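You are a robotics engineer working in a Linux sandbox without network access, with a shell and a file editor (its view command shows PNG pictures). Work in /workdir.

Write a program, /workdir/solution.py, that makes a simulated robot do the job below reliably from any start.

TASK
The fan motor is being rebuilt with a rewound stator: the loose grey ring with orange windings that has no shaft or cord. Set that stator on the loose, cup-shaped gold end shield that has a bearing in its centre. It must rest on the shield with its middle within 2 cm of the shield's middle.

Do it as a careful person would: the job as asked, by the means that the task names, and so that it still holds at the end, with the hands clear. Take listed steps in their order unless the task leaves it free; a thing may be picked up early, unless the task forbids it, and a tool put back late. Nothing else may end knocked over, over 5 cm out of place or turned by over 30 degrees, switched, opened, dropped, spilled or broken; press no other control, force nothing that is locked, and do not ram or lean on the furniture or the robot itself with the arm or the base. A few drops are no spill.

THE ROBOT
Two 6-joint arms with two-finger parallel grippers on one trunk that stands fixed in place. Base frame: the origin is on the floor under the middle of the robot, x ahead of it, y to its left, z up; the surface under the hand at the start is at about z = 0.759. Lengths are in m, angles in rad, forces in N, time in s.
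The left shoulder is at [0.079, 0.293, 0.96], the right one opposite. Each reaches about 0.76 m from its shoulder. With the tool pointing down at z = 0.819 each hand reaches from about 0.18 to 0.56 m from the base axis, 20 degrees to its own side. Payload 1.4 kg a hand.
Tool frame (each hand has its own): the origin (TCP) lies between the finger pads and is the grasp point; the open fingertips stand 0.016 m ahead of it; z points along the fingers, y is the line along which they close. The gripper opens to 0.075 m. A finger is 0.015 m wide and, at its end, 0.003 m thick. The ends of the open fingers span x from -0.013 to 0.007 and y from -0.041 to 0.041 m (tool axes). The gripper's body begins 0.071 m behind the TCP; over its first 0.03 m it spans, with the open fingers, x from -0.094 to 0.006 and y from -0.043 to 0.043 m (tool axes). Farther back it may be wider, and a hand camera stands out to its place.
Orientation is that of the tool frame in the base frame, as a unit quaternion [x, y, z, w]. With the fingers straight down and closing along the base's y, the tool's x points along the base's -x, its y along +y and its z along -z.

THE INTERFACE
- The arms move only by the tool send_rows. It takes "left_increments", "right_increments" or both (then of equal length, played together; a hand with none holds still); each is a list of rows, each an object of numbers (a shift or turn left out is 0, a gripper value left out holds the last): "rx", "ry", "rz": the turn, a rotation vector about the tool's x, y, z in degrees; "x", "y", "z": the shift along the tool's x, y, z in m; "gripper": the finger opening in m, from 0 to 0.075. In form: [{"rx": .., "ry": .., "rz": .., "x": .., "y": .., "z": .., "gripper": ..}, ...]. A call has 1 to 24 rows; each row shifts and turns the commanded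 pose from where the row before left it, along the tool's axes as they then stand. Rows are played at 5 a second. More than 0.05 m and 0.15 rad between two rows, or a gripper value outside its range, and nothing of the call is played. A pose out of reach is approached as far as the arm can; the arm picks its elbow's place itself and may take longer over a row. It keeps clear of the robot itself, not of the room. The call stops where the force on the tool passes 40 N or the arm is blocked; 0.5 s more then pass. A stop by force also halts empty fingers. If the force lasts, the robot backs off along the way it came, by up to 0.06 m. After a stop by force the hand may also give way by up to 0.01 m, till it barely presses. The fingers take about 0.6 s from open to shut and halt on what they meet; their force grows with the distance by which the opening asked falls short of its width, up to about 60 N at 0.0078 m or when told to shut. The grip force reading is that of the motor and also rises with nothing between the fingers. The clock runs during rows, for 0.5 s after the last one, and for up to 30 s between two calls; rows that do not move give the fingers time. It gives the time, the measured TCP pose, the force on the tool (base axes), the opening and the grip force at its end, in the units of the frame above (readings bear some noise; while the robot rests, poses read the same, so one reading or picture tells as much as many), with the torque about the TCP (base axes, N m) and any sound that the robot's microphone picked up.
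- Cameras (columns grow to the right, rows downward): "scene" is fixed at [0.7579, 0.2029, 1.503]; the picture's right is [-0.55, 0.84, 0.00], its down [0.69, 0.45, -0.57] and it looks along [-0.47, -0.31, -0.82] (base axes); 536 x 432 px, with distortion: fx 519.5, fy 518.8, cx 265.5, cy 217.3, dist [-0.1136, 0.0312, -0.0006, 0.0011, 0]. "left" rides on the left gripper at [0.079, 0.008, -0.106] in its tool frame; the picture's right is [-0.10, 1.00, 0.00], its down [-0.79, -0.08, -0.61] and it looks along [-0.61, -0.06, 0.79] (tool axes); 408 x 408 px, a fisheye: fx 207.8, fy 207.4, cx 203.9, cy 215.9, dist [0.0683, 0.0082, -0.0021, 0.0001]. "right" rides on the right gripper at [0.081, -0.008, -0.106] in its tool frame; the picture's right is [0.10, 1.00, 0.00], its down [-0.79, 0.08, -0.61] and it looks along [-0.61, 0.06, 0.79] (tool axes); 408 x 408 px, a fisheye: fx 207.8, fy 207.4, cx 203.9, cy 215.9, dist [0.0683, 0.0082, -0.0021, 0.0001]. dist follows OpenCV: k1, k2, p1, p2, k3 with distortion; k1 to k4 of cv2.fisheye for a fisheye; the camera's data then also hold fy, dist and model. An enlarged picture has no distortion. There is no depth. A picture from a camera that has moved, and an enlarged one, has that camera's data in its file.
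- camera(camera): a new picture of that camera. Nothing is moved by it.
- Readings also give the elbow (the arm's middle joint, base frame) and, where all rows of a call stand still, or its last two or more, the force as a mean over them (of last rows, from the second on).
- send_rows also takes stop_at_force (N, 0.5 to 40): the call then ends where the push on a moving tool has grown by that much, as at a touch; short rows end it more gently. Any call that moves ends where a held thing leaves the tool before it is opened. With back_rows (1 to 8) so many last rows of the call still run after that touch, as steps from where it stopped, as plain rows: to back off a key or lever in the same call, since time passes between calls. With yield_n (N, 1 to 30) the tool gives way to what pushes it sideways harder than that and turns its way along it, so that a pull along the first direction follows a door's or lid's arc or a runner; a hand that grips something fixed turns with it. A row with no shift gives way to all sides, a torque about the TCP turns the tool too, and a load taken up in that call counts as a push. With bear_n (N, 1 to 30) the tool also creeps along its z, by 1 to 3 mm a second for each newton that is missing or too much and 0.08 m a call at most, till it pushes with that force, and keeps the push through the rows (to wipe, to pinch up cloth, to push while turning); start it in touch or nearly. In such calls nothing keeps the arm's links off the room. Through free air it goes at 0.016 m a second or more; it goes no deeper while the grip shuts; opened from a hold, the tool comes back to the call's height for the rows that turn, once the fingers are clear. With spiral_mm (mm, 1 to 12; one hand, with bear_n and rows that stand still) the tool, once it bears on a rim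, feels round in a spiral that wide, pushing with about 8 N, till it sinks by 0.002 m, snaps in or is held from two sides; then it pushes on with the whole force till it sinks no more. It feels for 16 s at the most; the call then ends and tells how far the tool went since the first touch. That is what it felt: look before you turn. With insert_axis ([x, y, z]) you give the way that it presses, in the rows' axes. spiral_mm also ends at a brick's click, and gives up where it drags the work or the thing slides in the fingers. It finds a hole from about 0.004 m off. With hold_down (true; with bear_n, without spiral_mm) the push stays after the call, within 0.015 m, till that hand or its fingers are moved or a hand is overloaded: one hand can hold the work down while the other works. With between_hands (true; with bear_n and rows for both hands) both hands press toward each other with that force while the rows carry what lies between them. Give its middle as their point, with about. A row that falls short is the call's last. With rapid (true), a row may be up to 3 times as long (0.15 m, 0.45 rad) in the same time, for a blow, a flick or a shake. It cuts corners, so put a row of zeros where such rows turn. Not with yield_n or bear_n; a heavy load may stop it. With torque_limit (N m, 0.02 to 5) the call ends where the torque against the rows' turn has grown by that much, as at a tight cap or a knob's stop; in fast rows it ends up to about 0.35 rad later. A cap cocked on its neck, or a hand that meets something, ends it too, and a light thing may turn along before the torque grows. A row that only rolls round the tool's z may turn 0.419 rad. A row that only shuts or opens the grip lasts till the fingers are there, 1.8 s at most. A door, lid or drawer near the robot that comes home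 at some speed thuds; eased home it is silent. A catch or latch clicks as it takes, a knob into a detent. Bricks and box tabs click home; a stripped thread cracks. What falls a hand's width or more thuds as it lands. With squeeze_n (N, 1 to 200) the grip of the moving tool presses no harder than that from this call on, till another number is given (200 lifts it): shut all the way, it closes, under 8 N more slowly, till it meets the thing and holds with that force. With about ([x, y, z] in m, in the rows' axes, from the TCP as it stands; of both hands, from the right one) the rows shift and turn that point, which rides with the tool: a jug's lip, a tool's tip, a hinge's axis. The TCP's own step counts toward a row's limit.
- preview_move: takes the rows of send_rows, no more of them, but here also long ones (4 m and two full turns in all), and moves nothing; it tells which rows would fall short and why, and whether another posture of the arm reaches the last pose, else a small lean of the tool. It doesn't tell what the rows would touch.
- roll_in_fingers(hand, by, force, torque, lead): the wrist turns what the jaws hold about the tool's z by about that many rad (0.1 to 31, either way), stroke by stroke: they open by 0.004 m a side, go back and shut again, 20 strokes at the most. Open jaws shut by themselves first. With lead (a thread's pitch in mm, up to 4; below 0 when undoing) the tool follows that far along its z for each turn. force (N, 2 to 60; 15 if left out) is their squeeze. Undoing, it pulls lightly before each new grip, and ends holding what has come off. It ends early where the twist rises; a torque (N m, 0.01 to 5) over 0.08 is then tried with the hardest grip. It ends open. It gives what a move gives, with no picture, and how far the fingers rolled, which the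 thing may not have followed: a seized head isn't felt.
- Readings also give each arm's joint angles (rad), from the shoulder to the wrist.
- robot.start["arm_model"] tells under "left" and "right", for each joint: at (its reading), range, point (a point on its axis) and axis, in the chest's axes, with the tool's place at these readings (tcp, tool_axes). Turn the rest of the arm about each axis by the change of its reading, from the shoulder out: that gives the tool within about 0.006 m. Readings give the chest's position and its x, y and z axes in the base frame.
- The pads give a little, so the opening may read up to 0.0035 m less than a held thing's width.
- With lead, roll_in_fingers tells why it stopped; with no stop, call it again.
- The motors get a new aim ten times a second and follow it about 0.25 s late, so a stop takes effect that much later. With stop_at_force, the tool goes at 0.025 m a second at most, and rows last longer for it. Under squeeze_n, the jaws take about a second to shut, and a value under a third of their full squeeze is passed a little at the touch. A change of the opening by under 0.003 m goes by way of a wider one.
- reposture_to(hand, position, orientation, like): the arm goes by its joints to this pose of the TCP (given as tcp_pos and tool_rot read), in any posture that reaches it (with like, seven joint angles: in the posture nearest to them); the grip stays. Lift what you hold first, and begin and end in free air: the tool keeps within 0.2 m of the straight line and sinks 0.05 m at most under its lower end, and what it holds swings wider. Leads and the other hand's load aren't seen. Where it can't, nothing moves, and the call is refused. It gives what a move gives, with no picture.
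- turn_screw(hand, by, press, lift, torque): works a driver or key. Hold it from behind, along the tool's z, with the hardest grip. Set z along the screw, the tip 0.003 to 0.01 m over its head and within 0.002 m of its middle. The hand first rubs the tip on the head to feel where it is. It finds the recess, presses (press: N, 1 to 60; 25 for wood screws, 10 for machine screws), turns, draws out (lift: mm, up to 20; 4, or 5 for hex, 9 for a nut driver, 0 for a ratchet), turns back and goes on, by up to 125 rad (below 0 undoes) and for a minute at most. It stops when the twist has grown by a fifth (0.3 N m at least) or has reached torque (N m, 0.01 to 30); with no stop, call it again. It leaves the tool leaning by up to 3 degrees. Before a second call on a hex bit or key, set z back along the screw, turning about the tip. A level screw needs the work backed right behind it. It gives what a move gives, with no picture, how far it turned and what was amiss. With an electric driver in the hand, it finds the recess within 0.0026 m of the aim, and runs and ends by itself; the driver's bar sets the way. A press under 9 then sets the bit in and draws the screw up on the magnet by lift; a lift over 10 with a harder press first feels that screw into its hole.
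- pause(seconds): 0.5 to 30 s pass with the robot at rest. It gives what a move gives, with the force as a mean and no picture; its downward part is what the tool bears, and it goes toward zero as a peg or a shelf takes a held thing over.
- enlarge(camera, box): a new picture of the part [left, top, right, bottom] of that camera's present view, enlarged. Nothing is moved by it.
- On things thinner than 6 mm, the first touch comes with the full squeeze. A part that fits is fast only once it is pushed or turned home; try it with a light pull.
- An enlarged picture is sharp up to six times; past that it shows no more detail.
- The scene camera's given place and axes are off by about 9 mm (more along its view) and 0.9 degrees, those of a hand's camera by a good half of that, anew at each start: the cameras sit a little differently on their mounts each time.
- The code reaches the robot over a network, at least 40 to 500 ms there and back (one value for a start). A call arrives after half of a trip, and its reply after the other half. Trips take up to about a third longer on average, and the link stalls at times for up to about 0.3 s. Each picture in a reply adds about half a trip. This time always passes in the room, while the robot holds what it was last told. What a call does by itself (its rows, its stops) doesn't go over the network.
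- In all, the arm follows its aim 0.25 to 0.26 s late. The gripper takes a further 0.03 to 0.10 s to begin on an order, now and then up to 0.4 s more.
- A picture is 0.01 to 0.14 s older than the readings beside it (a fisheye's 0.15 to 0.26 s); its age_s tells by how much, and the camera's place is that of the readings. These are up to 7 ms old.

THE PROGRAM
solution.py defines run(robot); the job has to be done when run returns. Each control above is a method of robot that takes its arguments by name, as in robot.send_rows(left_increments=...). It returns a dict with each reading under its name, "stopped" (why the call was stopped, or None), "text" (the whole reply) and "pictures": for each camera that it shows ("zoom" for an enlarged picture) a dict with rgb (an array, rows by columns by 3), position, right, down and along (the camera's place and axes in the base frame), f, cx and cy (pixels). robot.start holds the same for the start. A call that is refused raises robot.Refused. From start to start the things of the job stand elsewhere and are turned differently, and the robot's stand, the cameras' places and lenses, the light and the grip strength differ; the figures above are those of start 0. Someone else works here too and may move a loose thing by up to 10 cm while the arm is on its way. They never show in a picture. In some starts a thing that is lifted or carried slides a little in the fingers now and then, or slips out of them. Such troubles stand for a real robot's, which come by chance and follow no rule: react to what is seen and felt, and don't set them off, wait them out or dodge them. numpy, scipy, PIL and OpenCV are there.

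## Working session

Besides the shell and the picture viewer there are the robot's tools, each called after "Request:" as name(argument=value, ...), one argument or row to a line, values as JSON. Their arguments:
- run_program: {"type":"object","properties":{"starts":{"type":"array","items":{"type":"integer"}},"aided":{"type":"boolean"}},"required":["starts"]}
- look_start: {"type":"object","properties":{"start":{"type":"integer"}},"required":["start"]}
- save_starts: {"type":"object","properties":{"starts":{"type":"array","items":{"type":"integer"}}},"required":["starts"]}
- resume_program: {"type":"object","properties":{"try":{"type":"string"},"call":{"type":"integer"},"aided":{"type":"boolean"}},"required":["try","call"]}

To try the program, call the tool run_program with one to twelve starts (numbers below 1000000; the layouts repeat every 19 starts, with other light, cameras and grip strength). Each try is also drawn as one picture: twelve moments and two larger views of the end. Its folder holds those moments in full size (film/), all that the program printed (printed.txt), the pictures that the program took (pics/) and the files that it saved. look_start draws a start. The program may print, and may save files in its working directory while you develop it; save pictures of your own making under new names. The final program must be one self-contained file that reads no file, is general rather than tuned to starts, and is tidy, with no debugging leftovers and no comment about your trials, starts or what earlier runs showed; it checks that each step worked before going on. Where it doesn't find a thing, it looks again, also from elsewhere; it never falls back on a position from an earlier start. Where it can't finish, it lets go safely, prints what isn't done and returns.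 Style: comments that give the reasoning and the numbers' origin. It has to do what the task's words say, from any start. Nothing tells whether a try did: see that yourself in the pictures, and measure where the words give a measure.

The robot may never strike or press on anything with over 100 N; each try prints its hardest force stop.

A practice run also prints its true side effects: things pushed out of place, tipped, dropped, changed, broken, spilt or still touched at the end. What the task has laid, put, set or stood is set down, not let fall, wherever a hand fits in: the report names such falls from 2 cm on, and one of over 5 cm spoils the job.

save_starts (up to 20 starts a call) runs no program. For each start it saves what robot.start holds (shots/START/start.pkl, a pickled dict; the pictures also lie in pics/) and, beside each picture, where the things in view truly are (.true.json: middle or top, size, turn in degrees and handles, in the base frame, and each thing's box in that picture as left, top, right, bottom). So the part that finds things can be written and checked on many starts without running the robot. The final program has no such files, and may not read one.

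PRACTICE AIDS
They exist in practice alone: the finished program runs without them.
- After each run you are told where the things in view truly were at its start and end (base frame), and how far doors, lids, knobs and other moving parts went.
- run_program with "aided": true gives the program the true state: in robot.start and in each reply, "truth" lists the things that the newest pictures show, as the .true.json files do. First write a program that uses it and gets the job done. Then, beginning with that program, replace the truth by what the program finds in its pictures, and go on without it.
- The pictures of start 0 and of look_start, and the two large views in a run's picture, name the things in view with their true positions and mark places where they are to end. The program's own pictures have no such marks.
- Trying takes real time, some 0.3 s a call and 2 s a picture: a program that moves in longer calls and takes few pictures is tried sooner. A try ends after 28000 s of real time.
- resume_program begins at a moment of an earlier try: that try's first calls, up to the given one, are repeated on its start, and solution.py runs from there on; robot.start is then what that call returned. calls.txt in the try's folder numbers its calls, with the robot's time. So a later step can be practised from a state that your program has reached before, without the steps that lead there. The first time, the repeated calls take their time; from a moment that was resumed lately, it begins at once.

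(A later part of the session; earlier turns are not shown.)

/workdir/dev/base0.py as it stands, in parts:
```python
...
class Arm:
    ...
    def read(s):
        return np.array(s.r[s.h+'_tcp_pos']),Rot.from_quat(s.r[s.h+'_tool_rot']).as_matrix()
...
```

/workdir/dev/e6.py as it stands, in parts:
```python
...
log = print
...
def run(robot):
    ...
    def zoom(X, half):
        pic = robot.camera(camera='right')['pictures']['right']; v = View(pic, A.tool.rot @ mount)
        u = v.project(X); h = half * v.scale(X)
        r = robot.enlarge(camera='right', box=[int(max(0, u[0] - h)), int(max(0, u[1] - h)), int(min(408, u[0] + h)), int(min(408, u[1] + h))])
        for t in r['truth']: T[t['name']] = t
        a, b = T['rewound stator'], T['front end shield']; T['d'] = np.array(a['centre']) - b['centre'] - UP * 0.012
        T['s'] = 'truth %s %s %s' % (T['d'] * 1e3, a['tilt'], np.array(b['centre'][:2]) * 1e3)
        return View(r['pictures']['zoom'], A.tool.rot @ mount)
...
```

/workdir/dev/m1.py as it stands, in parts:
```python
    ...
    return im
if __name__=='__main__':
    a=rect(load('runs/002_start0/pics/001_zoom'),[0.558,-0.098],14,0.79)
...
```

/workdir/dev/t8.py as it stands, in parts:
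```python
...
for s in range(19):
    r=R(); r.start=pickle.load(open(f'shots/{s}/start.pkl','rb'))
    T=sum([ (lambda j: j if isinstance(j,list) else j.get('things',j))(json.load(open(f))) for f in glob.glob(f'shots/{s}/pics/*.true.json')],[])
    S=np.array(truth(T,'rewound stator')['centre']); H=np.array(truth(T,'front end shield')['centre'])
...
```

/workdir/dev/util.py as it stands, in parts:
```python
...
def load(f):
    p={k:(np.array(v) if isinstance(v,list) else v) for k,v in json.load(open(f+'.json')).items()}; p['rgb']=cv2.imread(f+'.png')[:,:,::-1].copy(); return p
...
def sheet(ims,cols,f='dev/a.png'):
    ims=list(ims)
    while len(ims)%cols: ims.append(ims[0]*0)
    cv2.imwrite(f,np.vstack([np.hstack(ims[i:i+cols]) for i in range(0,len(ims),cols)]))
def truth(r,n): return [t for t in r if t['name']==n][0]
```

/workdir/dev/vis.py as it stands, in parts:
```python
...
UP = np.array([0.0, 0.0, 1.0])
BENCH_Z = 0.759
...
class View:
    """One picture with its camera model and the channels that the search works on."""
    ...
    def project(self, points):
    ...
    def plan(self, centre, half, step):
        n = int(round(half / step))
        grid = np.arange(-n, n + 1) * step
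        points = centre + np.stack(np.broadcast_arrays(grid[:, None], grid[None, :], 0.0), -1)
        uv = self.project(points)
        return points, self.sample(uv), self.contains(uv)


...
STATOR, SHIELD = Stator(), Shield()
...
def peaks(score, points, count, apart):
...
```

Request:
run_program(
  starts=[1,16],
  aided=true,
)

```text
start 1: the program ran to its end; ended at 165 s after 134 calls; force stops 0; side effects: none; picture: runs/011_start1/film.png
truly, at the start (base frame, m): rewound stator middle [0.268, -0.387, 0.782], turned 124.0 degrees; front end shield middle [0.309, -0.171, 0.771], turned -149.0 degrees; long self-tapping screw middle [0.529, -0.241, 0.763], turned -154.0 degrees; plain yoke clamp middle [0.568, -0.271, 0.763], turned 22.0 degrees; motor screw middle [0.569, -0.253, 0.763], turned 93.0 degrees; lead ends middle [0.664, -0.418, 0.761], turned -90.0 degrees; worn bearing middle [0.627, -0.058, 0.763], turned -90.0 degrees; left front guard clip middle [0.648, 0.042, 0.838], turned to 90.0 degrees (shut 0.0, open 90.0); cross-head screwdriver middle [0.705, -0.422, 0.771], turned 43.0 degrees; green motor lead middle [0.716, -0.354, 0.768]
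truly, at the end (base frame, m): rewound stator middle [0.312, -0.169, 0.799], turned 168.0 degrees; front end shield middle [0.311, -0.172, 0.771], turned -147.0 degrees; long self-tapping screw middle [0.529, -0.241, 0.763], turned -154.0 degrees; motor screw middle [0.569, -0.253, 0.763], turned 93.0 degrees; plain yoke clamp middle [0.568, -0.271, 0.763], turned 22.0 degrees; worn bearing middle [0.627, -0.058, 0.763], turned -90.0 degrees; left front guard clip middle [0.648, 0.042, 0.838], turned to 90.0 degrees (shut 0.0, open 90.0); motor cover middle [0.714, -0.014, 0.865], turned -3.0 degrees; right front guard clip middle [0.754, -0.128, 0.815], turned to 90.0 degrees (shut 0.0, open 90.0)
truly, parts that move: left front guard clip turns from 0 (shut) to 90 (open) degrees: 90 at the start, 90 to 90 on the way, 90 at the end; right front guard clip turns from 0 (shut) to 90 (open) degrees: 90 at the start, 90 to 90 on the way, 90 at the end
6 -1.2 -1.2]
 dip   foot [-3.8 -1.3 -0.9] tilt [8.8 0.1] sc 0.59 0.63 truth [ 0. -2. 22.] 9 [ 310. -170.] F [ 0.4 -0.3 -0.3]
 push  foot [ 0.4 -0.3 -7. ] tilt [9.7 0. ] sc 0.59 0.60 truth [ 3.  1. 17.] 10 [ 312. -170.] F [-4.2  0.7  1.3]
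 seat  foot [ -0.2  -0.2 -16. ] tilt [-1.   0.2] sc 0.55 0.66 truth [-1. -1.  8.] 1 [ 311. -171.] F [ 1.2  0.7 -4. ]
 up    foot [ 1.5 -0.1 13.4] tilt [-0.3  0.1] sc 0.60 0.63 truth [ 1.  0. 37.] 0 [ 308. -172.] F [-0.3 -0.8 -5.3]
trial 3 0
 hover foot [-1.7  0.2 21. ] tilt [8.6 0.4] sc 0.60 0.59 truth [ 2.  1. 42.] 9 [ 308. -172.] F [-3.3  0.9 -2.9]
 low   foot [-0.8  0.   6.2] tilt [ 8.7 -0.1] sc 0.59 0.66 truth [ 3.  0. 30.] 9 [ 308. -172.] F [ 3.1  0.9 -2.6]
 dip   foot [-2.2 -0.6 -1.1] tilt [8.7 0. ] sc 0.60 0.65 truth [ 2. -1. 22.] 9 [ 308. -172.] F [-1.4  0.3 -1. ]
 push  foot [-0.1 -0.1 -8.4] tilt [ 9.8 -0. ] sc 0.59 0.62 truth [ 3.  2. 15.] 10 [ 311. -172.] F [-3.7 -0.4 -2.9]
 seat  foot [  2.6  -0.2 -16.3] tilt [-1.2  0.4] sc 0.56 0.66 truth [1. 1. 7.] 1 [ 313. -171.] F [ 3.5  0.2 -0.6]
 up    foot [ 1.1 -0.1 15. ] tilt [-1.2  0.8] sc 0.59 0.59 truth [ 1.  1. 37.] 0 [ 311. -172.] F [ 0.3 -0.9 -5.4]
trial -3 0
 hover foot [-6.7  1.5 18. ] tilt [ 8.8 -0. ] sc 0.59 0.63 truth [-3.  0. 42.] 10 [ 311. -172.] F [-4.1  0.9 -3.3]
 low   foot [-6.6 -1.2  8.7] tilt [ 9.  -0.2] sc 0.60 0.67 truth [-2. -3. 32.] 10 [ 311. -172.] F [-2.   0.6 -4.3]
 dip   foot [-7.7 -1.7  0. ] tilt [8.6 0.2] sc 0.59 0.67 truth [-3. -3. 23.] 9 [ 311. -172.] F [-0.  -1.1 -1.9]
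 push  foot [ 0.3  0.3 -6.6] tilt [9.3 0. ] sc 0.58 0.61 truth [ 4.  2. 17.] 10 [ 311. -172.] F [ 1.2 -0.4 -3. ]
 seat  foot [  2.4   0.5 -16.3] tilt [-1.1  0.2] sc 0.58 0.67 truth [1. 1. 7.] 0 [ 312. -172.] F [ 2.5 -0.3 -2.2]
 up    foot [ 3.4  0.9 16. ] tilt [-0.9  0. ] sc 0.59 0.65 truth [ 2.  2. 40.] 0 [ 311. -172.] F [ 4.2 -0.5 -5.2]
trial 2 -2
 hover foot [-3.9 -0.3 19.3] tilt [8.8 0.2] sc 0.60 0.62 truth [ 0.  0. 42.] 10 [ 311. -172.] F [-3.2 -0.  -3.4]
 low   foot [-2.8 -3.1  7.3] tilt [8.9 0. ] sc 0.59 0.65 truth [ 2. -2. 31.] 10 [ 311. -172.] F [ 7.1 -0.1 -4.5]
 dip   foot [-4.1 -2.8 -0.4] tilt [ 9.1 -0.1] sc 0.59 0.67 truth [ 0. -3. 23.] 10 [ 311. -172.] F [ 0.3 -0.6 -1. ]
 push  foot [-1.3 -2.8 -1.3] tilt [10.1  0.1] sc 0.58 0.63 truth [ 3. -1. 22.] 11 [ 311. -172.] F [-3.6  0.3  2.2]
   grip 0.0748 0.2 None F [-0.2, -1.4, 0.5] lag [ 0.5 -0.7 -2. ]
open foot [  1.7   0.6 -11.3] tilt [0.8 1.2] sc 0.31 0.65 truth [ 1.  3. 16.] 14 [ 311. -172.] F [-0.8 -1.2  0.5]

start 16: the program ran to its end; ended at 114 s after 99 calls; force stops 0; side effects: none; picture: runs/011_start16/film.png
truly, at the start (base frame, m): rewound stator middle [0.483, -0.083, 0.782], turned 155.0 degrees; front end shield middle [0.38, 0.218, 0.771], turned -130.0 degrees; left front guard clip middle [0.499, 0.488, 0.838], turned to 90.0 degrees (shut 0.0, open 90.0); worn bearing middle [0.555, 0.402, 0.763], turned -45.0 degrees; plain yoke clamp middle [0.664, 0.211, 0.763], turned 67.0 degrees; motor cover middle [0.585, 0.495, 0.865], turned 42.0 degrees; motor cowl middle [0.633, 0.5, 0.815], turned -50.0 degrees
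truly, at the end (base frame, m): rewound stator middle [0.279, 0.07, 0.782], turned 91.0 degrees; front end shield middle [0.36, 0.186, 0.771], turned -122.0 degrees; plain yoke clamp middle [0.664, 0.211, 0.763], turned 67.0 degrees; worn bearing middle [0.555, 0.402, 0.763], turned -45.0 degrees; left front guard clip middle [0.499, 0.488, 0.838], turned to 90.0 degrees (shut 0.0, open 90.0); motor cover middle [0.585, 0.495, 0.865], turned 42.0 degrees
truly, parts that move: left front guard clip turns from 0 (shut) to 90 (open) degrees: 90 at the start, 90 to 90 on the way, 90 at the end; right front guard clip turns from 0 (shut) to 90 (open) degrees: 90 at the start, 90 to 90 on the way, 90 at the end
5 -6.1]
no IK [0.4 0.2 0.8]
 dip   foot [-39.2 -12.   -3.8] tilt [-1.6  2.4] sc 0.62 0.00 truth [ 0.  1. 19.] 2 [358. 184.] F [-5.3 -0.5 -6.1]
no IK [0.4 0.2 0.8]
 push  foot [-39.4 -12.2  -3.7] tilt [-1.6  2.4] sc 0.62 0.00 truth [ 0.  1. 19.] 2 [358. 184.] F [-5.3 -0.5 -6.1]
 up    foot [-55.2 -12.2   7.8] tilt [1.9 2.5] sc 0.62 0.00 truth [-5. -8. 32.] 5 [355. 180.] F [ 3.1  0.1 -5.2]
trial 3 0
no IK [0.4 0.2 0.9]
 hover foot [-55.2 -12.2   8. ] tilt [1.9 2.5] sc 0.62 0.00 truth [-5. -8. 32.] 5 [355. 180.] F [ 3.1  0.1 -5.2]
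no IK [0.4 0.2 0.9]
 low   foot [-55.2 -12.2   8.1] tilt [1.9 2.5] sc 0.61 0.00 truth [-5. -8. 32.] 5 [355. 180.] F [ 3.1  0.1 -5.2]
no IK [0.4 0.2 0.8]
 dip   foot [-55.  -12.2   8.2] tilt [1.9 2.5] sc 0.61 0.00 truth [-5. -8. 32.] 5 [355. 180.] F [ 3.1  0.1 -5.2]
no IK [0.4 0.2 0.8]
 push  foot [-55.  -12.2   8.3] tilt [1.9 2.5] sc 0.61 0.00 truth [-5. -8. 32.] 5 [355. 180.] F [ 3.1  0.1 -5.2]
 up    foot [-69.4 -12.2  25.8] tilt [5.  2.6] sc 0.64 0.00 truth [-11. -19.  51.] 8 [355. 180.] F [-12.8   0.1  -5.8]
trial -3 0
no IK [0.4 0.2 0.9]
 hover foot [-69.4 -12.2  26. ] tilt [5.  2.6] sc 0.64 0.00 truth [-11. -19.  51.] 8 [355. 180.] F [-12.8   0.1  -5.8]
no IK [0.4 0.2 0.9]
 low   foot [-69.2 -12.3  26.1] tilt [5.  2.6] sc 0.64 0.00 truth [-11. -19.  51.] 8 [355. 180.] F [-12.8   0.1  -5.8]
no IK [0.4 0.2 0.8]
 dip   foot [-69.2 -12.3  26.3] tilt [5.  2.6] sc 0.64 0.00 truth [-11. -19.  51.] 8 [355. 180.] F [-12.8   0.1  -5.8]
no IK [0.4 0.2 0.8]
 push  foot [-69.1 -12.2  26.3] tilt [5.  2.6] sc 0.64 0.00 truth [-11. -19.  51.] 8 [355. 180.] F [-12.8   0.1  -5.8]
 up    foot [-83.3 -11.6  47.9] tilt [7.8 2.6] sc 0.65 0.00 truth [-18. -29.  73.] 11 [355. 180.] F [ 3.5 -0.4 -4.5]
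trial 2 -2
no IK [0.4 0.2 0.9]
 hover foot [-83.3 -11.6  48.1] tilt [7.8 2.6] sc 0.65 0.00 truth [-18. -29.  73.] 11 [355. 180.] F [ 3.5 -0.4 -4.5]
no IK [0.4 0.2 0.9]
 low   foot [-83.2 -11.6  48.1] tilt [7.8 2.6] sc 0.65 0.00 truth [-18. -29.  73.] 11 [355. 180.] F [ 3.5 -0.4 -4.5]
no IK [0.4 0.2 0.8]
 dip   foot [-83.2 -11.6  48.1] tilt [7.8 2.6] sc 0.65 0.00 truth [-18. -29.  73.] 11 [355. 180.] F [ 3.5 -0.4 -4.5]
no IK [0.4 0.2 0.8]
 push  foot [-83.1 -11.6  48.2] tilt [7.8 2.6] sc 0.65 0.00 truth [-18. -29.  73.] 11 [355. 180.] F [ 3.5 -0.4 -4.5]
   grip 0.0752 0.0 None F [-0.7, -1.1, -1.4] lag [ 3.7  3.7 10.1]
open foot [-49.8  13.2  17.3] tilt [0.2 0.6] sc 0.23 0.45 truth [ -81. -116.   -1.] 180 [360. 186.] F [-1.3  0.  -1.4]
no IK [0.3 0.2 1. ]
```

```bash
cd /workdir; for s in 1 16; do grep -v "^ up" runs/011_start$s/printed.txt | sed -n 4,200p | cut -c1-130; done
```

```text
held 0.5214112387349632 [0.5 0.8 0.1] [ 0. -0.  0.] 0.063
held 0.5674391281418809 [-0.3 -0.7 -1.8] [ 0.5 -0.4 -2.8] 0.063
shield 0.7077785188342335
trial 0 0
 hover foot [-7.5 -5.  17.2] tilt [8.8 0.6] sc 0.57 0.64 truth [-2. -6. 41.] 9 [ 309. -171.] F [-3.4 -1.4 -4.5]
 low   foot [-7.7 -0.3 10.3] tilt [9.5 0.4] sc 0.56 0.60 truth [-4. -2. 33.] 10 [ 309. -171.] F [ 3.2 -0.5 -4.3]
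 dip   foot [-3.7  1.1 -1.9] tilt [8.7 0.3] sc 0.56 0.65 truth [-1.  1. 22.] 9 [ 309. -171.] F [-0.4  1.  -1.1]
 push  foot [-0.4  0.3 -8.7] tilt [ 9.4 -0.1] sc 0.56 0.62 truth [ 2.  2. 15.] 10 [ 310. -171.] F [-4.2  0.2 -3.1]
 seat  foot [  1.8   0.5 -16. ] tilt [-1.  -0.4] sc 0.56 0.60 truth [1. 0. 7.] 1 [ 312. -169.] F [ 3.4 -0.5 -1.6]
trial 0 3
 hover foot [-5.3  2.4 18.2] tilt [7.5 0.1] sc 0.60 0.62 truth [-3.  2. 42.] 8 [ 310. -171.] F [-3.2 -0.1 -4. ]
 low   foot [-3.7  4.1  9.3] tilt [ 8.7 -0. ] sc 0.60 0.64 truth [-2.  4. 33.] 9 [ 310. -171.] F [-0.7  0.1 -3.7]
 dip   foot [-3.2  3.9  2.4] tilt [8.5 0.1] sc 0.59 0.66 truth [-2.  4. 26.] 9 [ 310. -171.] F [-1.4  0.6  1.6]
 push  foot [-2.7  3.5  2.3] tilt [ 9.8 -0.1] sc 0.60 0.63 truth [ 0.  3. 26.] 10 [ 310. -170.] F [-3.8  0.4  4.8]
trial 0 -3
 hover foot [-2.6 -4.7 18.8] tilt [8.7 0.1] sc 0.60 0.65 truth [ 3. -4. 42.] 9 [ 310. -170.] F [-0.2  0.5 -0.7]
 low   foot [-5.2 -3.7  9.8] tilt [8.8 0.1] sc 0.60 0.64 truth [ 0. -4. 33.] 9 [ 310. -170.] F [-0.6 -1.2 -1.2]
 dip   foot [-3.8 -1.3 -0.9] tilt [8.8 0.1] sc 0.59 0.63 truth [ 0. -2. 22.] 9 [ 310. -170.] F [ 0.4 -0.3 -0.3]
 push  foot [ 0.4 -0.3 -7. ] tilt [9.7 0. ] sc 0.59 0.60 truth [ 3.  1. 17.] 10 [ 312. -170.] F [-4.2  0.7  1.3]
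 seat  foot [ -0.2  -0.2 -16. ] tilt [-1.   0.2] sc 0.55 0.66 truth [-1. -1.  8.] 1 [ 311. -171.] F [ 1.2  0.7 -4. ]
trial 3 0
 hover foot [-1.7  0.2 21. ] tilt [8.6 0.4] sc 0.60 0.59 truth [ 2.  1. 42.] 9 [ 308. -172.] F [-3.3  0.9 -2.9]
 low   foot [-0.8  0.   6.2] tilt [ 8.7 -0.1] sc 0.59 0.66 truth [ 3.  0. 30.] 9 [ 308. -172.] F [ 3.1  0.9 -2.6]
 dip   foot [-2.2 -0.6 -1.1] tilt [8.7 0. ] sc 0.60 0.65 truth [ 2. -1. 22.] 9 [ 308. -172.] F [-1.4  0.3 -1. ]
 push  foot [-0.1 -0.1 -8.4] tilt [ 9.8 -0. ] sc 0.59 0.62 truth [ 3.  2. 15.] 10 [ 311. -172.] F [-3.7 -0.4 -2.9]
 seat  foot [  2.6  -0.2 -16.3] tilt [-1.2  0.4] sc 0.56 0.66 truth [1. 1. 7.] 1 [ 313. -171.] F [ 3.5  0.2 -0.6]
trial -3 0
 hover foot [-6.7  1.5 18. ] tilt [ 8.8 -0. ] sc 0.59 0.63 truth [-3.  0. 42.] 10 [ 311. -172.] F [-4.1  0.9 -3.3]
 low   foot [-6.6 -1.2  8.7] tilt [ 9.  -0.2] sc 0.60 0.67 truth [-2. -3. 32.] 10 [ 311. -172.] F [-2.   0.6 -4.3]
 dip   foot [-7.7 -1.7  0. ] tilt [8.6 0.2] sc 0.59 0.67 truth [-3. -3. 23.] 9 [ 311. -172.] F [-0.  -1.1 -1.9]
 push  foot [ 0.3  0.3 -6.6] tilt [9.3 0. ] sc 0.58 0.61 truth [ 4.  2. 17.] 10 [ 311. -172.] F [ 1.2 -0.4 -3. ]
 seat  foot [  2.4   0.5 -16.3] tilt [-1.1  0.2] sc 0.58 0.67 truth [1. 1. 7.] 0 [ 312. -172.] F [ 2.5 -0.3 -2.2]
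trial 2 -2
 hover foot [-3.9 -0.3 19.3] tilt [8.8 0.2] sc 0.60 0.62 truth [ 0.  0. 42.] 10 [ 311. -172.] F [-3.2 -0.  -3.4]
 low   foot [-2.8 -3.1  7.3] tilt [8.9 0. ] sc 0.59 0.65 truth [ 2. -2. 31.] 10 [ 311. -172.] F [ 7.1 -0.1 -4.5]
 dip   foot [-4.1 -2.8 -0.4] tilt [ 9.1 -0.1] sc 0.59 0.67 truth [ 0. -3. 23.] 10 [ 311. -172.] F [ 0.3 -0.6 -1. ]
 push  foot [-1.3 -2.8 -1.3] tilt [10.1  0.1] sc 0.58 0.63 truth [ 3. -1. 22.] 11 [ 311. -172.] F [-3.6  0.3  2.2]
   grip 0.0748 0.2 None F [-0.2, -1.4, 0.5] lag [ 0.5 -0.7 -2. ]
open foot [  1.7   0.6 -11.3] tilt [0.8 1.2] sc 0.31 0.65 truth [ 1.  3. 16.] 14 [ 311. -172.] F [-0.8 -1.2  0.5]
held 0.6145938128711542 [ 0.3 -0.4  0. ] [-0.1  0.  -0. ] 0.0624
held 0.606870055279244 [ 0.   0.3 -0.3] [ 0.5 -0.2  0.1] 0.0624
shield 0.3284955344120418
trial 0 0
no IK [0.4 0.2 0.8]
 hover foot [-88.4 -47.4  13. ] tilt [-5.4  1.2] sc 0.67 0.37 truth [ 30. -95.  26.] 0 [380. 218.] F [-3.1 -0.4 -0.3]
no IK [0.4 0.2 0.8]
 low   foot [-88.  -46.4  12.3] tilt [-5.3  1.1] sc 0.66 0.35 truth [ 30. -95.  26.] 0 [380. 218.] F [-3.1 -0.4 -0.3]
no IK [0.4 0.2 0.8]
 dip   foot [-85.4 -44.7  11.2] tilt [-5.4  1. ] sc 0.66 0.38 truth [ 30. -95.  26.] 0 [380. 218.] F [-3.1 -0.4 -0.3]
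no IK [0.4 0.2 0.8]
 push  foot [-81.8 -42.2  10. ] tilt [-5.1  1. ] sc 0.66 0.37 truth [ 30. -95.  26.] 0 [380. 218.] F [-3.1 -0.4 -0.3]
trial 0 3
no IK [0.4 0.2 0.8]
 hover foot [-83.1 -80.7  38.6] tilt [0.8 1.1] sc 0.66 0.40 truth [ 28. -95.  50.] 1 [380. 218.] F [-4.  -0.  -6.4]
 low   foot [20.2  8.9  1.7] tilt [ 8.  -0.9] sc 0.57 0.67 truth [ 6. 23. 25.] 8 [380. 218.] F [ 2.3  0.9 -1.9]
 dip   foot [16.2  4.1 -4.3] tilt [ 3.8 -2.5] sc 0.32 0.48 truth [-1.  7. 22.] 9 [380. 218.] F [-1.1 -0.3 -2.9]
 push  foot [ 13.3   7.4 -17. ] tilt [ 1.2 -0.2] sc 0.35 0.28 truth [-2. -1.  9.] 2 [372. 207.] F [-3.2 -0.2 -1.9]
 seat  foot [ -3.2  -8.2 -16. ] tilt [-4.9  0.8] sc 0.36 0.49 truth [-2. -1.  7.] 3 [367. 199.] F [ 6.9  1.7 -1. ]
trial 0 -3
no IK [0.4 0.2 0.9]
 hover foot [-39.5 -12.   -4.2] tilt [-1.5  2.4] sc 0.63 0.00 truth [-1.  0. 19.] 2 [358. 184.] F [-5.3 -0.5 -6.1]
no IK [0.4 0.2 0.9]
 low   foot [-39.3 -12.   -4.1] tilt [-1.6  2.4] sc 0.62 0.00 truth [-1.  0. 19.] 2 [358. 184.] F [-5.3 -0.5 -6.1]
no IK [0.4 0.2 0.8]
 dip   foot [-39.2 -12.   -3.8] tilt [-1.6  2.4] sc 0.62 0.00 truth [ 0.  1. 19.] 2 [358. 184.] F [-5.3 -0.5 -6.1]
no IK [0.4 0.2 0.8]
 push  foot [-39.4 -12.2  -3.7] tilt [-1.6  2.4] sc 0.62 0.00 truth [ 0.  1. 19.] 2 [358. 184.] F [-5.3 -0.5 -6.1]
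trial 3 0
no IK [0.4 0.2 0.9]
 hover foot [-55.2 -12.2   8. ] tilt [1.9 2.5] sc 0.62 0.00 truth [-5. -8. 32.] 5 [355. 180.] F [ 3.1  0.1 -5.2]
no IK [0.4 0.2 0.9]
 low   foot [-55.2 -12.2   8.1] tilt [1.9 2.5] sc 0.61 0.00 truth [-5. -8. 32.] 5 [355. 180.] F [ 3.1  0.1 -5.2]
no IK [0.4 0.2 0.8]
 dip   foot [-55.  -12.2   8.2] tilt [1.9 2.5] sc 0.61 0.00 truth [-5. -8. 32.] 5 [355. 180.] F [ 3.1  0.1 -5.2]
no IK [0.4 0.2 0.8]
 push  foot [-55.  -12.2   8.3] tilt [1.9 2.5] sc 0.61 0.00 truth [-5. -8. 32.] 5 [355. 180.] F [ 3.1  0.1 -5.2]
trial -3 0
no IK [0.4 0.2 0.9]
 hover foot [-69.4 -12.2  26. ] tilt [5.  2.6] sc 0.64 0.00 truth [-11. -19.  51.] 8 [355. 180.] F [-12.8   0.1  -5.8]
no IK [0.4 0.2 0.9]
 low   foot [-69.2 -12.3  26.1] tilt [5.  2.6] sc 0.64 0.00 truth [-11. -19.  51.] 8 [355. 180.] F [-12.8   0.1  -5.8]
no IK [0.4 0.2 0.8]
 dip   foot [-69.2 -12.3  26.3] tilt [5.  2.6] sc 0.64 0.00 truth [-11. -19.  51.] 8 [355. 180.] F [-12.8   0.1  -5.8]
no IK [0.4 0.2 0.8]
 push  foot [-69.1 -12.2  26.3] tilt [5.  2.6] sc 0.64 0.00 truth [-11. -19.  51.] 8 [355. 180.] F [-12.8   0.1  -5.8]
trial 2 -2
no IK [0.4 0.2 0.9]
 hover foot [-83.3 -11.6  48.1] tilt [7.8 2.6] sc 0.65 0.00 truth [-18. -29.  73.] 11 [355. 180.] F [ 3.5 -0.4 -4.5]
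no IK [0.4 0.2 0.9]
 low   foot [-83.2 -11.6  48.1] tilt [7.8 2.6] sc 0.65 0.00 truth [-18. -29.  73.] 11 [355. 180.] F [ 3.5 -0.4 -4.5]
no IK [0.4 0.2 0.8]
 dip   foot [-83.2 -11.6  48.1] tilt [7.8 2.6] sc 0.65 0.00 truth [-18. -29.  73.] 11 [355. 180.] F [ 3.5 -0.4 -4.5]
no IK [0.4 0.2 0.8]
 push  foot [-83.1 -11.6  48.2] tilt [7.8 2.6] sc 0.65 0.00 truth [-18. -29.  73.] 11 [355. 180.] F [ 3.5 -0.4 -4.5]
   grip 0.0752 0.0 None F [-0.7, -1.1, -1.4] lag [ 3.7  3.7 10.1]
open foot [-49.8  13.2  17.3] tilt [0.2 0.6] sc 0.23 0.45 truth [ -81. -116.   -1.] 180 [360. 186.] F [-1.3  0.  -1.4]
no IK [0.3 0.2 1. ]
```

```bash
cd /workdir; cat > dev/t9.py <<'E'
from util import *
from vis import *
def things(s):
    return sum([ (lambda j: j if isinstance(j,list) else j.get('things',j))(json.load(open(f))) for f in glob.glob(f'shots/{s}/pics/*.true.json')],[])
if __name__=='__main__':
    ims=[]
    for s in range(38):
        r=pickle.load(open(f'shots/{s}/start.pkl','rb')); T=things(s); H=np.array(truth(T,'front end shield')['centre'])
        for c in ('scene','right','left'):
            v=View(r['pictures'][c]); P,pl,ins=v.plan(H+UP*0.004,0.069,0.001)
            uv=v.project(P).astype(np.float32); im=cv2.remap(v.picture['rgb'][:,:,::-1].copy(),uv,None,cv2.INTER_LINEAR); cv2.putText(im,f'{s}{c[0]}',(2,12),0,.4,(0,255,0)); ims.append(im)
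    sheet(ims,12)
E
python3 dev/t9.py
```

```text
(no output)
```

View /workdir/dev/a.png

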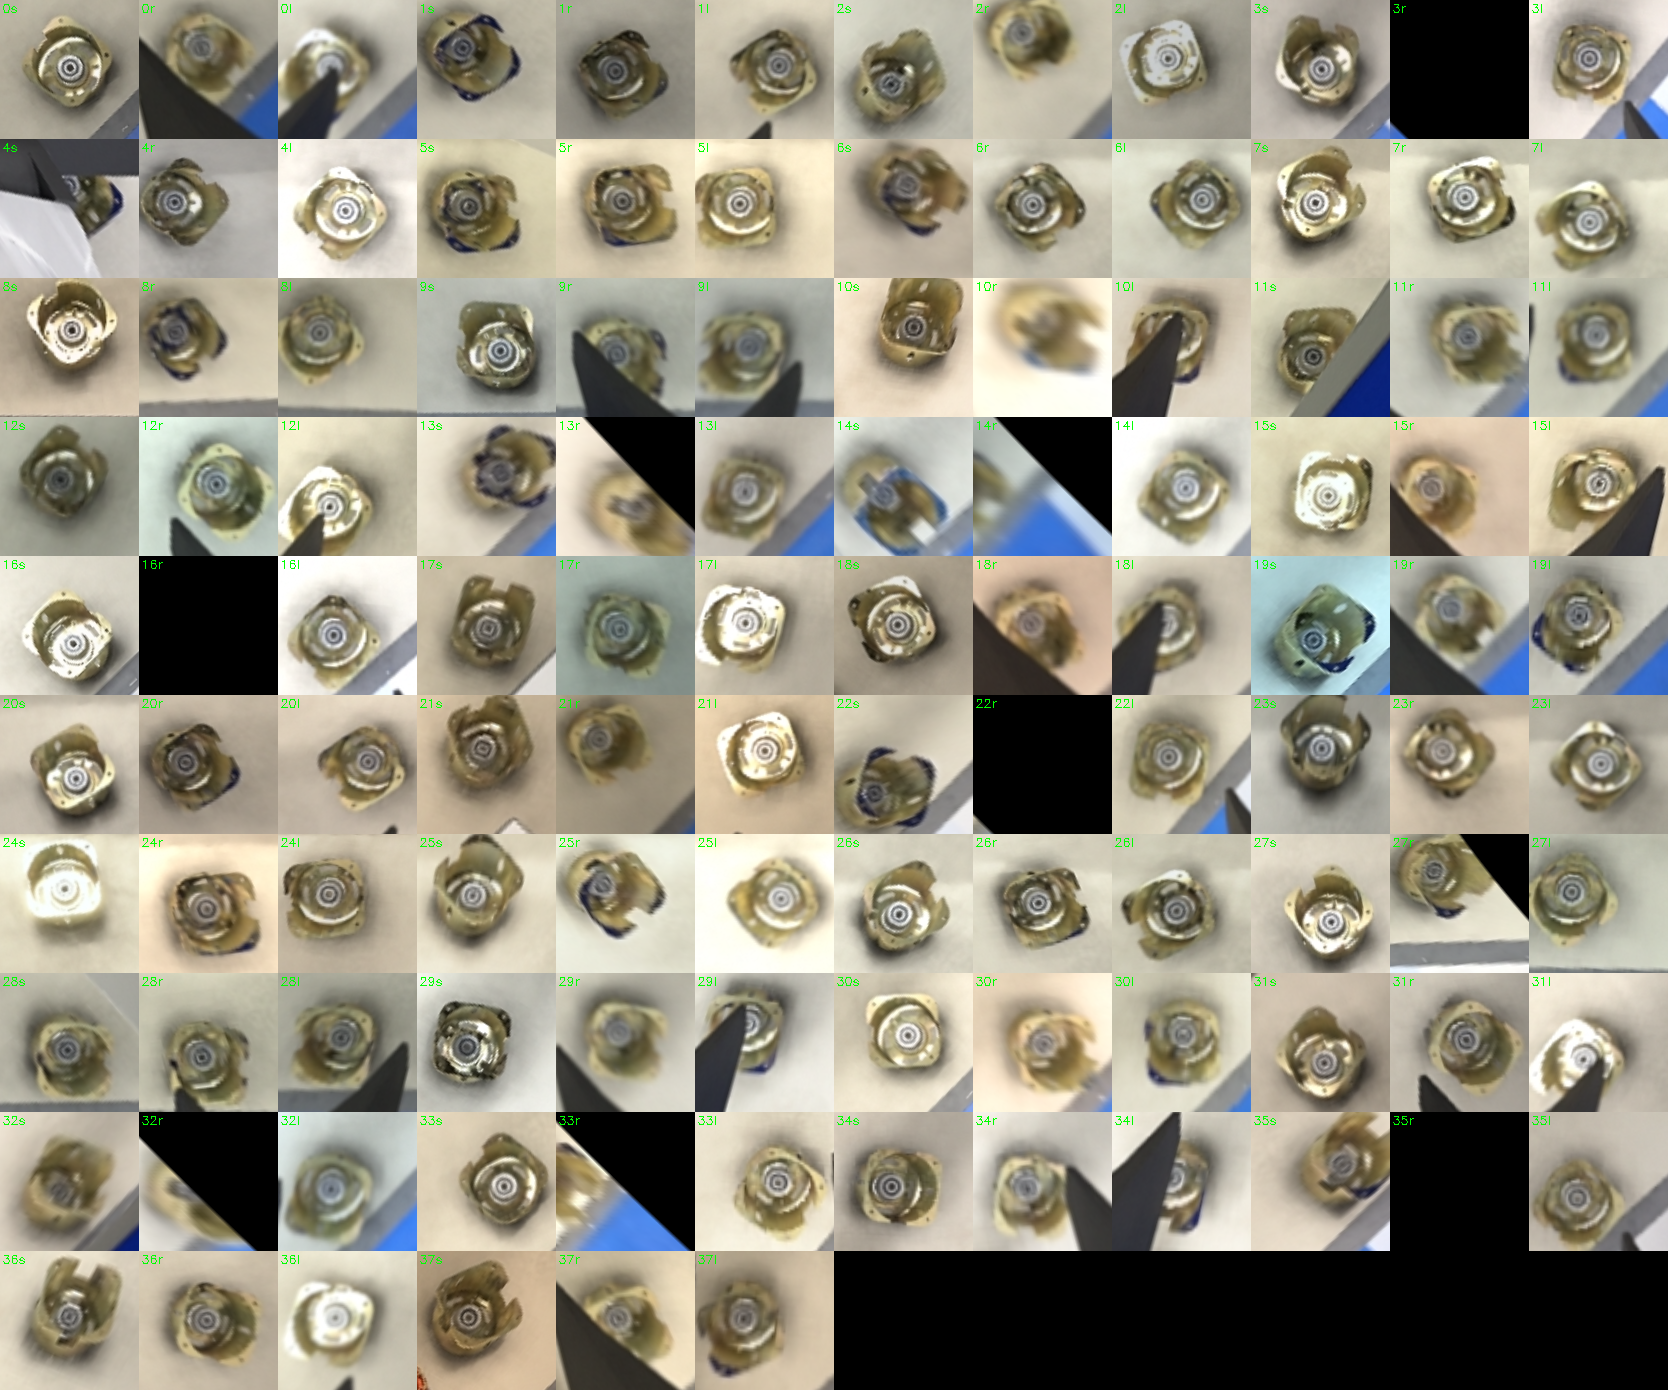

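```bash
cd /workdir; cat > dev/t10.py <<'E'
from util import *
from vis import *
from t9 import things
def blob(image, step, inner, outer):
    n=int(outer[1]/step)+1; a,b=np.mgrid[-n:n+1,-n:n+1]*step; r=np.hypot(a,b); sec=np.round(np.arctan2(a,b)/(np.pi/4))%8
    out=[]
    for k in range(8):
        i,o=[(r>=x)&(r<y)&(sec==k) for x,y in (inner,outer)]
        out.append(cv2.filter2D(image.astype(np.float32),-1,(i/i.sum()-o/o.sum()).astype(np.float32)))
    return np.sort(out,0)[1:4].mean(0)
def cands(v,part,mode):
    step=0.002
    P,pl,ins=v.plan(np.array([0.4,0,BENCH_Z+(0.037 if part is STATOR else 0.016)]),0.65,step)
    I=pl[...,0]; red=pl[...,1]/I; gold=pl[...,2]/I
    if part is STATOR: sc=blob(np.clip(red,-0.1,0.6),step,(0.022,0.032),(0.042,0.052))
    else:
        L=np.log(I); busy=np.minimum(abs(L-cv2.GaussianBlur(L,(0,0),2)),0.1)
        g=np.clip(gold,-0.0,0.5)
        im={'g':g,'b':busy*3,'gb':g+busy*3,'gbr':g+busy*3-2*np.maximum(red-0.2,0)}[mode]
        sc=blob(im,step,(0.010,0.032),(0.048,0.060))
    reach=np.minimum(np.hypot(P[...,0]-0.06,P[...,1]-0.3),np.hypot(P[...,0]-0.06,P[...,1]+0.3))<0.7
    return peaks(sc*ins*reach*(P[...,0]>0.15),P,6,0.05)
res={}
t=time.time()
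for s in range(38):
    r=pickle.load(open(f'shots/{s}/start.pkl','rb')); T=things(s); line=[]
    for part,name,modes in ((STATOR,'rewound stator',['r']),(SHIELD,'front end shield',['g','b','gb','gbr'])):
        X=np.array(truth(T,name)['centre'])
        for m in modes:
            allc=[]
            for c in ('scene','right','left'):
                v=View(r['pictures'][c]); C=cands(v,part,m); ok=[np.linalg.norm((p-X)[:2])<0.04 for _,p in C]
                allc+=[(sc,o) for (sc,_),o in zip(C,ok)]
                res.setdefault((m,c),[]).append(ok.index(True) if any(ok) else 9)
            allc.sort(reverse=True); res.setdefault((m,'all'),[]).append(min(9,([o for _,o in allc]+[True]).index(True)))
            if m in('r','gbr'): line.append('%s true %s false %.2f'%(m,np.round([100*a for a,o in allc if o]),max([a for a,o in allc if not o]+[0])*100))
    print(s,*line)
for k,v in res.items(): print('%4s %6s'%k,''.join(map(str,v)))
print(time.time()-t)
E
python3 dev/t10.py
```

```text
0 r true [44. 35.  3.  3.] false 23.22 gbr true [25. 21. 17.  9.] false 32.91
1 r true [44. 37. 37.] false 12.31 gbr true [29. 28. 21.] false 27.81
2 r true [42. 33.] false 12.62 gbr true [25. 18.] false 31.27
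3 r true [43.  9.  7.] false 6.81 gbr true [27. 26.] false 34.35
4 r true [42. 34. 29.] false 17.60 gbr true [30. 25. 25.] false 20.28
5 r true [42. 37.  5.] false 25.52 gbr true [25. 24. 22.] false 21.22
6 r true [46. 44. 39.] false 8.62 gbr true [29. 28. 18.] false 23.46
7 r true [45. 35.  2.] false 17.19 gbr true [26. 25. 22.] false 18.73
8 r true [46. 38.  2.] false 5.61 gbr true [23. 20. 18.] false 18.47
9 r true [46. 40.  1.] false 4.25 gbr true [27. 21. 17.] false 19.30
10 r true [43. 39. 31.  2.] false 8.52 gbr true [28. 19.] false 18.70
11 r true [44. 38.] false 6.29 gbr true [27. 25. 23.] false 40.62
12 r true [34.  6.] false 35.68 gbr true [24. 19. 19.] false 26.70
13 r true [36. 34. 34.  5.] false 17.86 gbr true [22. 13.] false 24.15
14 r true [38.] false 10.66 gbr true [25. 23.] false 38.92
15 r true [39. 10.] false 14.06 gbr true [24. 19. 15.] false 27.99
16 r true [44. 38. 34.  4.] false 11.44 gbr true [27. 19.] false 21.51
17 r true [40. 37.  2.] false 11.36 gbr true [25. 24. 16.] false 35.84
18 r true [44. 38.] false 14.82 gbr true [24. 20. 20.] false 27.91
19 r true [37. 30.] false 11.40 gbr true [23. 21. 20.] false 35.29
20 r true [44. 38. 36.  1.] false 5.12 gbr true [28. 28. 26.] false 21.66
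21 r true [43. 29.  6.] false 12.21 gbr true [29. 21. 20.] false 30.56
22 r true [41.  3.] false 11.57 gbr true [23. 21.] false 40.82
23 r true [49. 42. 30.  3.] false 4.32 gbr true [26. 26. 20.  6.] false 19.31
24 r true [43. 37.  6.  2.] false 26.15 gbr true [26. 23.  7.] false 22.26
25 r true [45. 43. 11.  3.] false 7.03 gbr true [26. 22. 18.] false 23.31
26 r true [43. 38.] false 5.50 gbr true [30. 27. 25.] false 22.12
27 r true [46. 35.] false 11.44 gbr true [27. 25.] false 24.74
28 r true [40. 39.] false 3.75 gbr true [24. 24. 21.] false 23.61
29 r true [40. 38. 22.  2.] false 10.00 gbr true [29. 21. 20. 11.] false 27.94
30 r true [41. 40.  4.] false 6.05 gbr true [23. 23. 22.] false 38.82
31 r true [43. 38.  7.] false 12.43 gbr true [26. 23. 17.] false 22.15
32 r true [39. 35.  3.] false 31.43 gbr true [23. 17. 11.] false 25.68
33 r true [40.] false 10.38 gbr true [26. 23.] false 39.25
34 r true [42. 34.  4.] false 14.90 gbr true [28. 20. 19.] false 41.51
35 r true [41. 39. 37.  2.  2.] false 14.04 gbr true [26.] false 27.99
36 r true [44. 40.] false 9.99 gbr true [25. 22. 13.] false 27.65
37 r true [45. 41.  2.] false 13.79 gbr true [24. 23. 18. 12.] false 16.95
   r  scene 00000000000000000000000000000000000000
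   r  right 00000000000010910000001000000000090000
   r   left 30900103990990990999019010999099292095
   r    all 00000000000010000000000000000000000000
   g  scene 12113191212029221311122111111210014210
   g  right 20590011201022929212039011090102191912
   g   left 32213222123192212221342312112539324225
   g    all 34713262335168444524464434243414137542
   b  scene 14100200000104910009019011003001900210
   b  right 90090000029419999059009001091210991900
   b   left 00000000090000000000000000002010200001
   b    all 10100000000102010004001002004001800000
  gb  scene 12111121100129221101132131011010101911
  gb  right 20990000119101919103019001090210391900
  gb   left 10110000022112101111011000001312111121
  gb    all 31320010100235322314133102011031212221
 gbr  scene 01000010000029100000011020000000000900
 gbr  right 10990000009000919101019001090100290900
 gbr   left 10110000020111100111001000001211111110
 gbr    all 10210000000122210112011000000010111110
272.62888741493225
```

```bash
cd /workdir; python3 - <<'E'
s=open('dev/t10.py').read()
s=s.replace("step=0.002","step=0.003").replace("(0,0),2)","(0,0),1.5)")
a=s.index("        im={"); b=s.index("    reach=")
s=s[:a]+'''        B=lambda im: np.maximum(blob(im,step,(0.010,0.032),(0.048,0.060)),0)
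        gg=g-2*np.maximum(red-0.2,0)
        sc={'gbr':lambda:np.sqrt(B(gg)*B(busy*3))*2,'b':lambda:B(busy*6-2*np.maximum(red-0.2,0)),'g':lambda:B(busy*6+0.5*np.minimum(gold,0.4)-2*np.maximum(red-0.2,0))}[mode]()
'''+s[b:]
s=s.replace("['g','b','gb','gbr']","['g','b','gbr']").replace("    print(s,*line)\n","")
open('dev/t10.py','w').write(s)
E
python3 dev/t10.py
```

```text
   r  scene 00000000000000000000000000000000000000
   r  right 00000000000010910000001000000000090000
   r   left 30900100990990990999019010999099292595
   r    all 00000000000010000000000000000000000000
   g  scene 09001000000005000009025000001000100901
   g  right 40090000012015939023009003041100991900
   g   left 01000000010100100001001000000110910022
   g    all 01001000000100100005001002012000610001
   b  scene 09000120000005900009019002002000900520
   b  right 90090000019449999099009004090121991902
   b   left 00000000050000000000000000003020200013
   b    all 00000000000002000003001001002000900002
 gbr  scene 01000010900009000000011000000000000100
 gbr  right 00090000200000909000009001090000090900
 gbr   left 00100000000000000110001000000100001090
 gbr    all 00000000000000000000001000000000000000
117.88374376296997
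```

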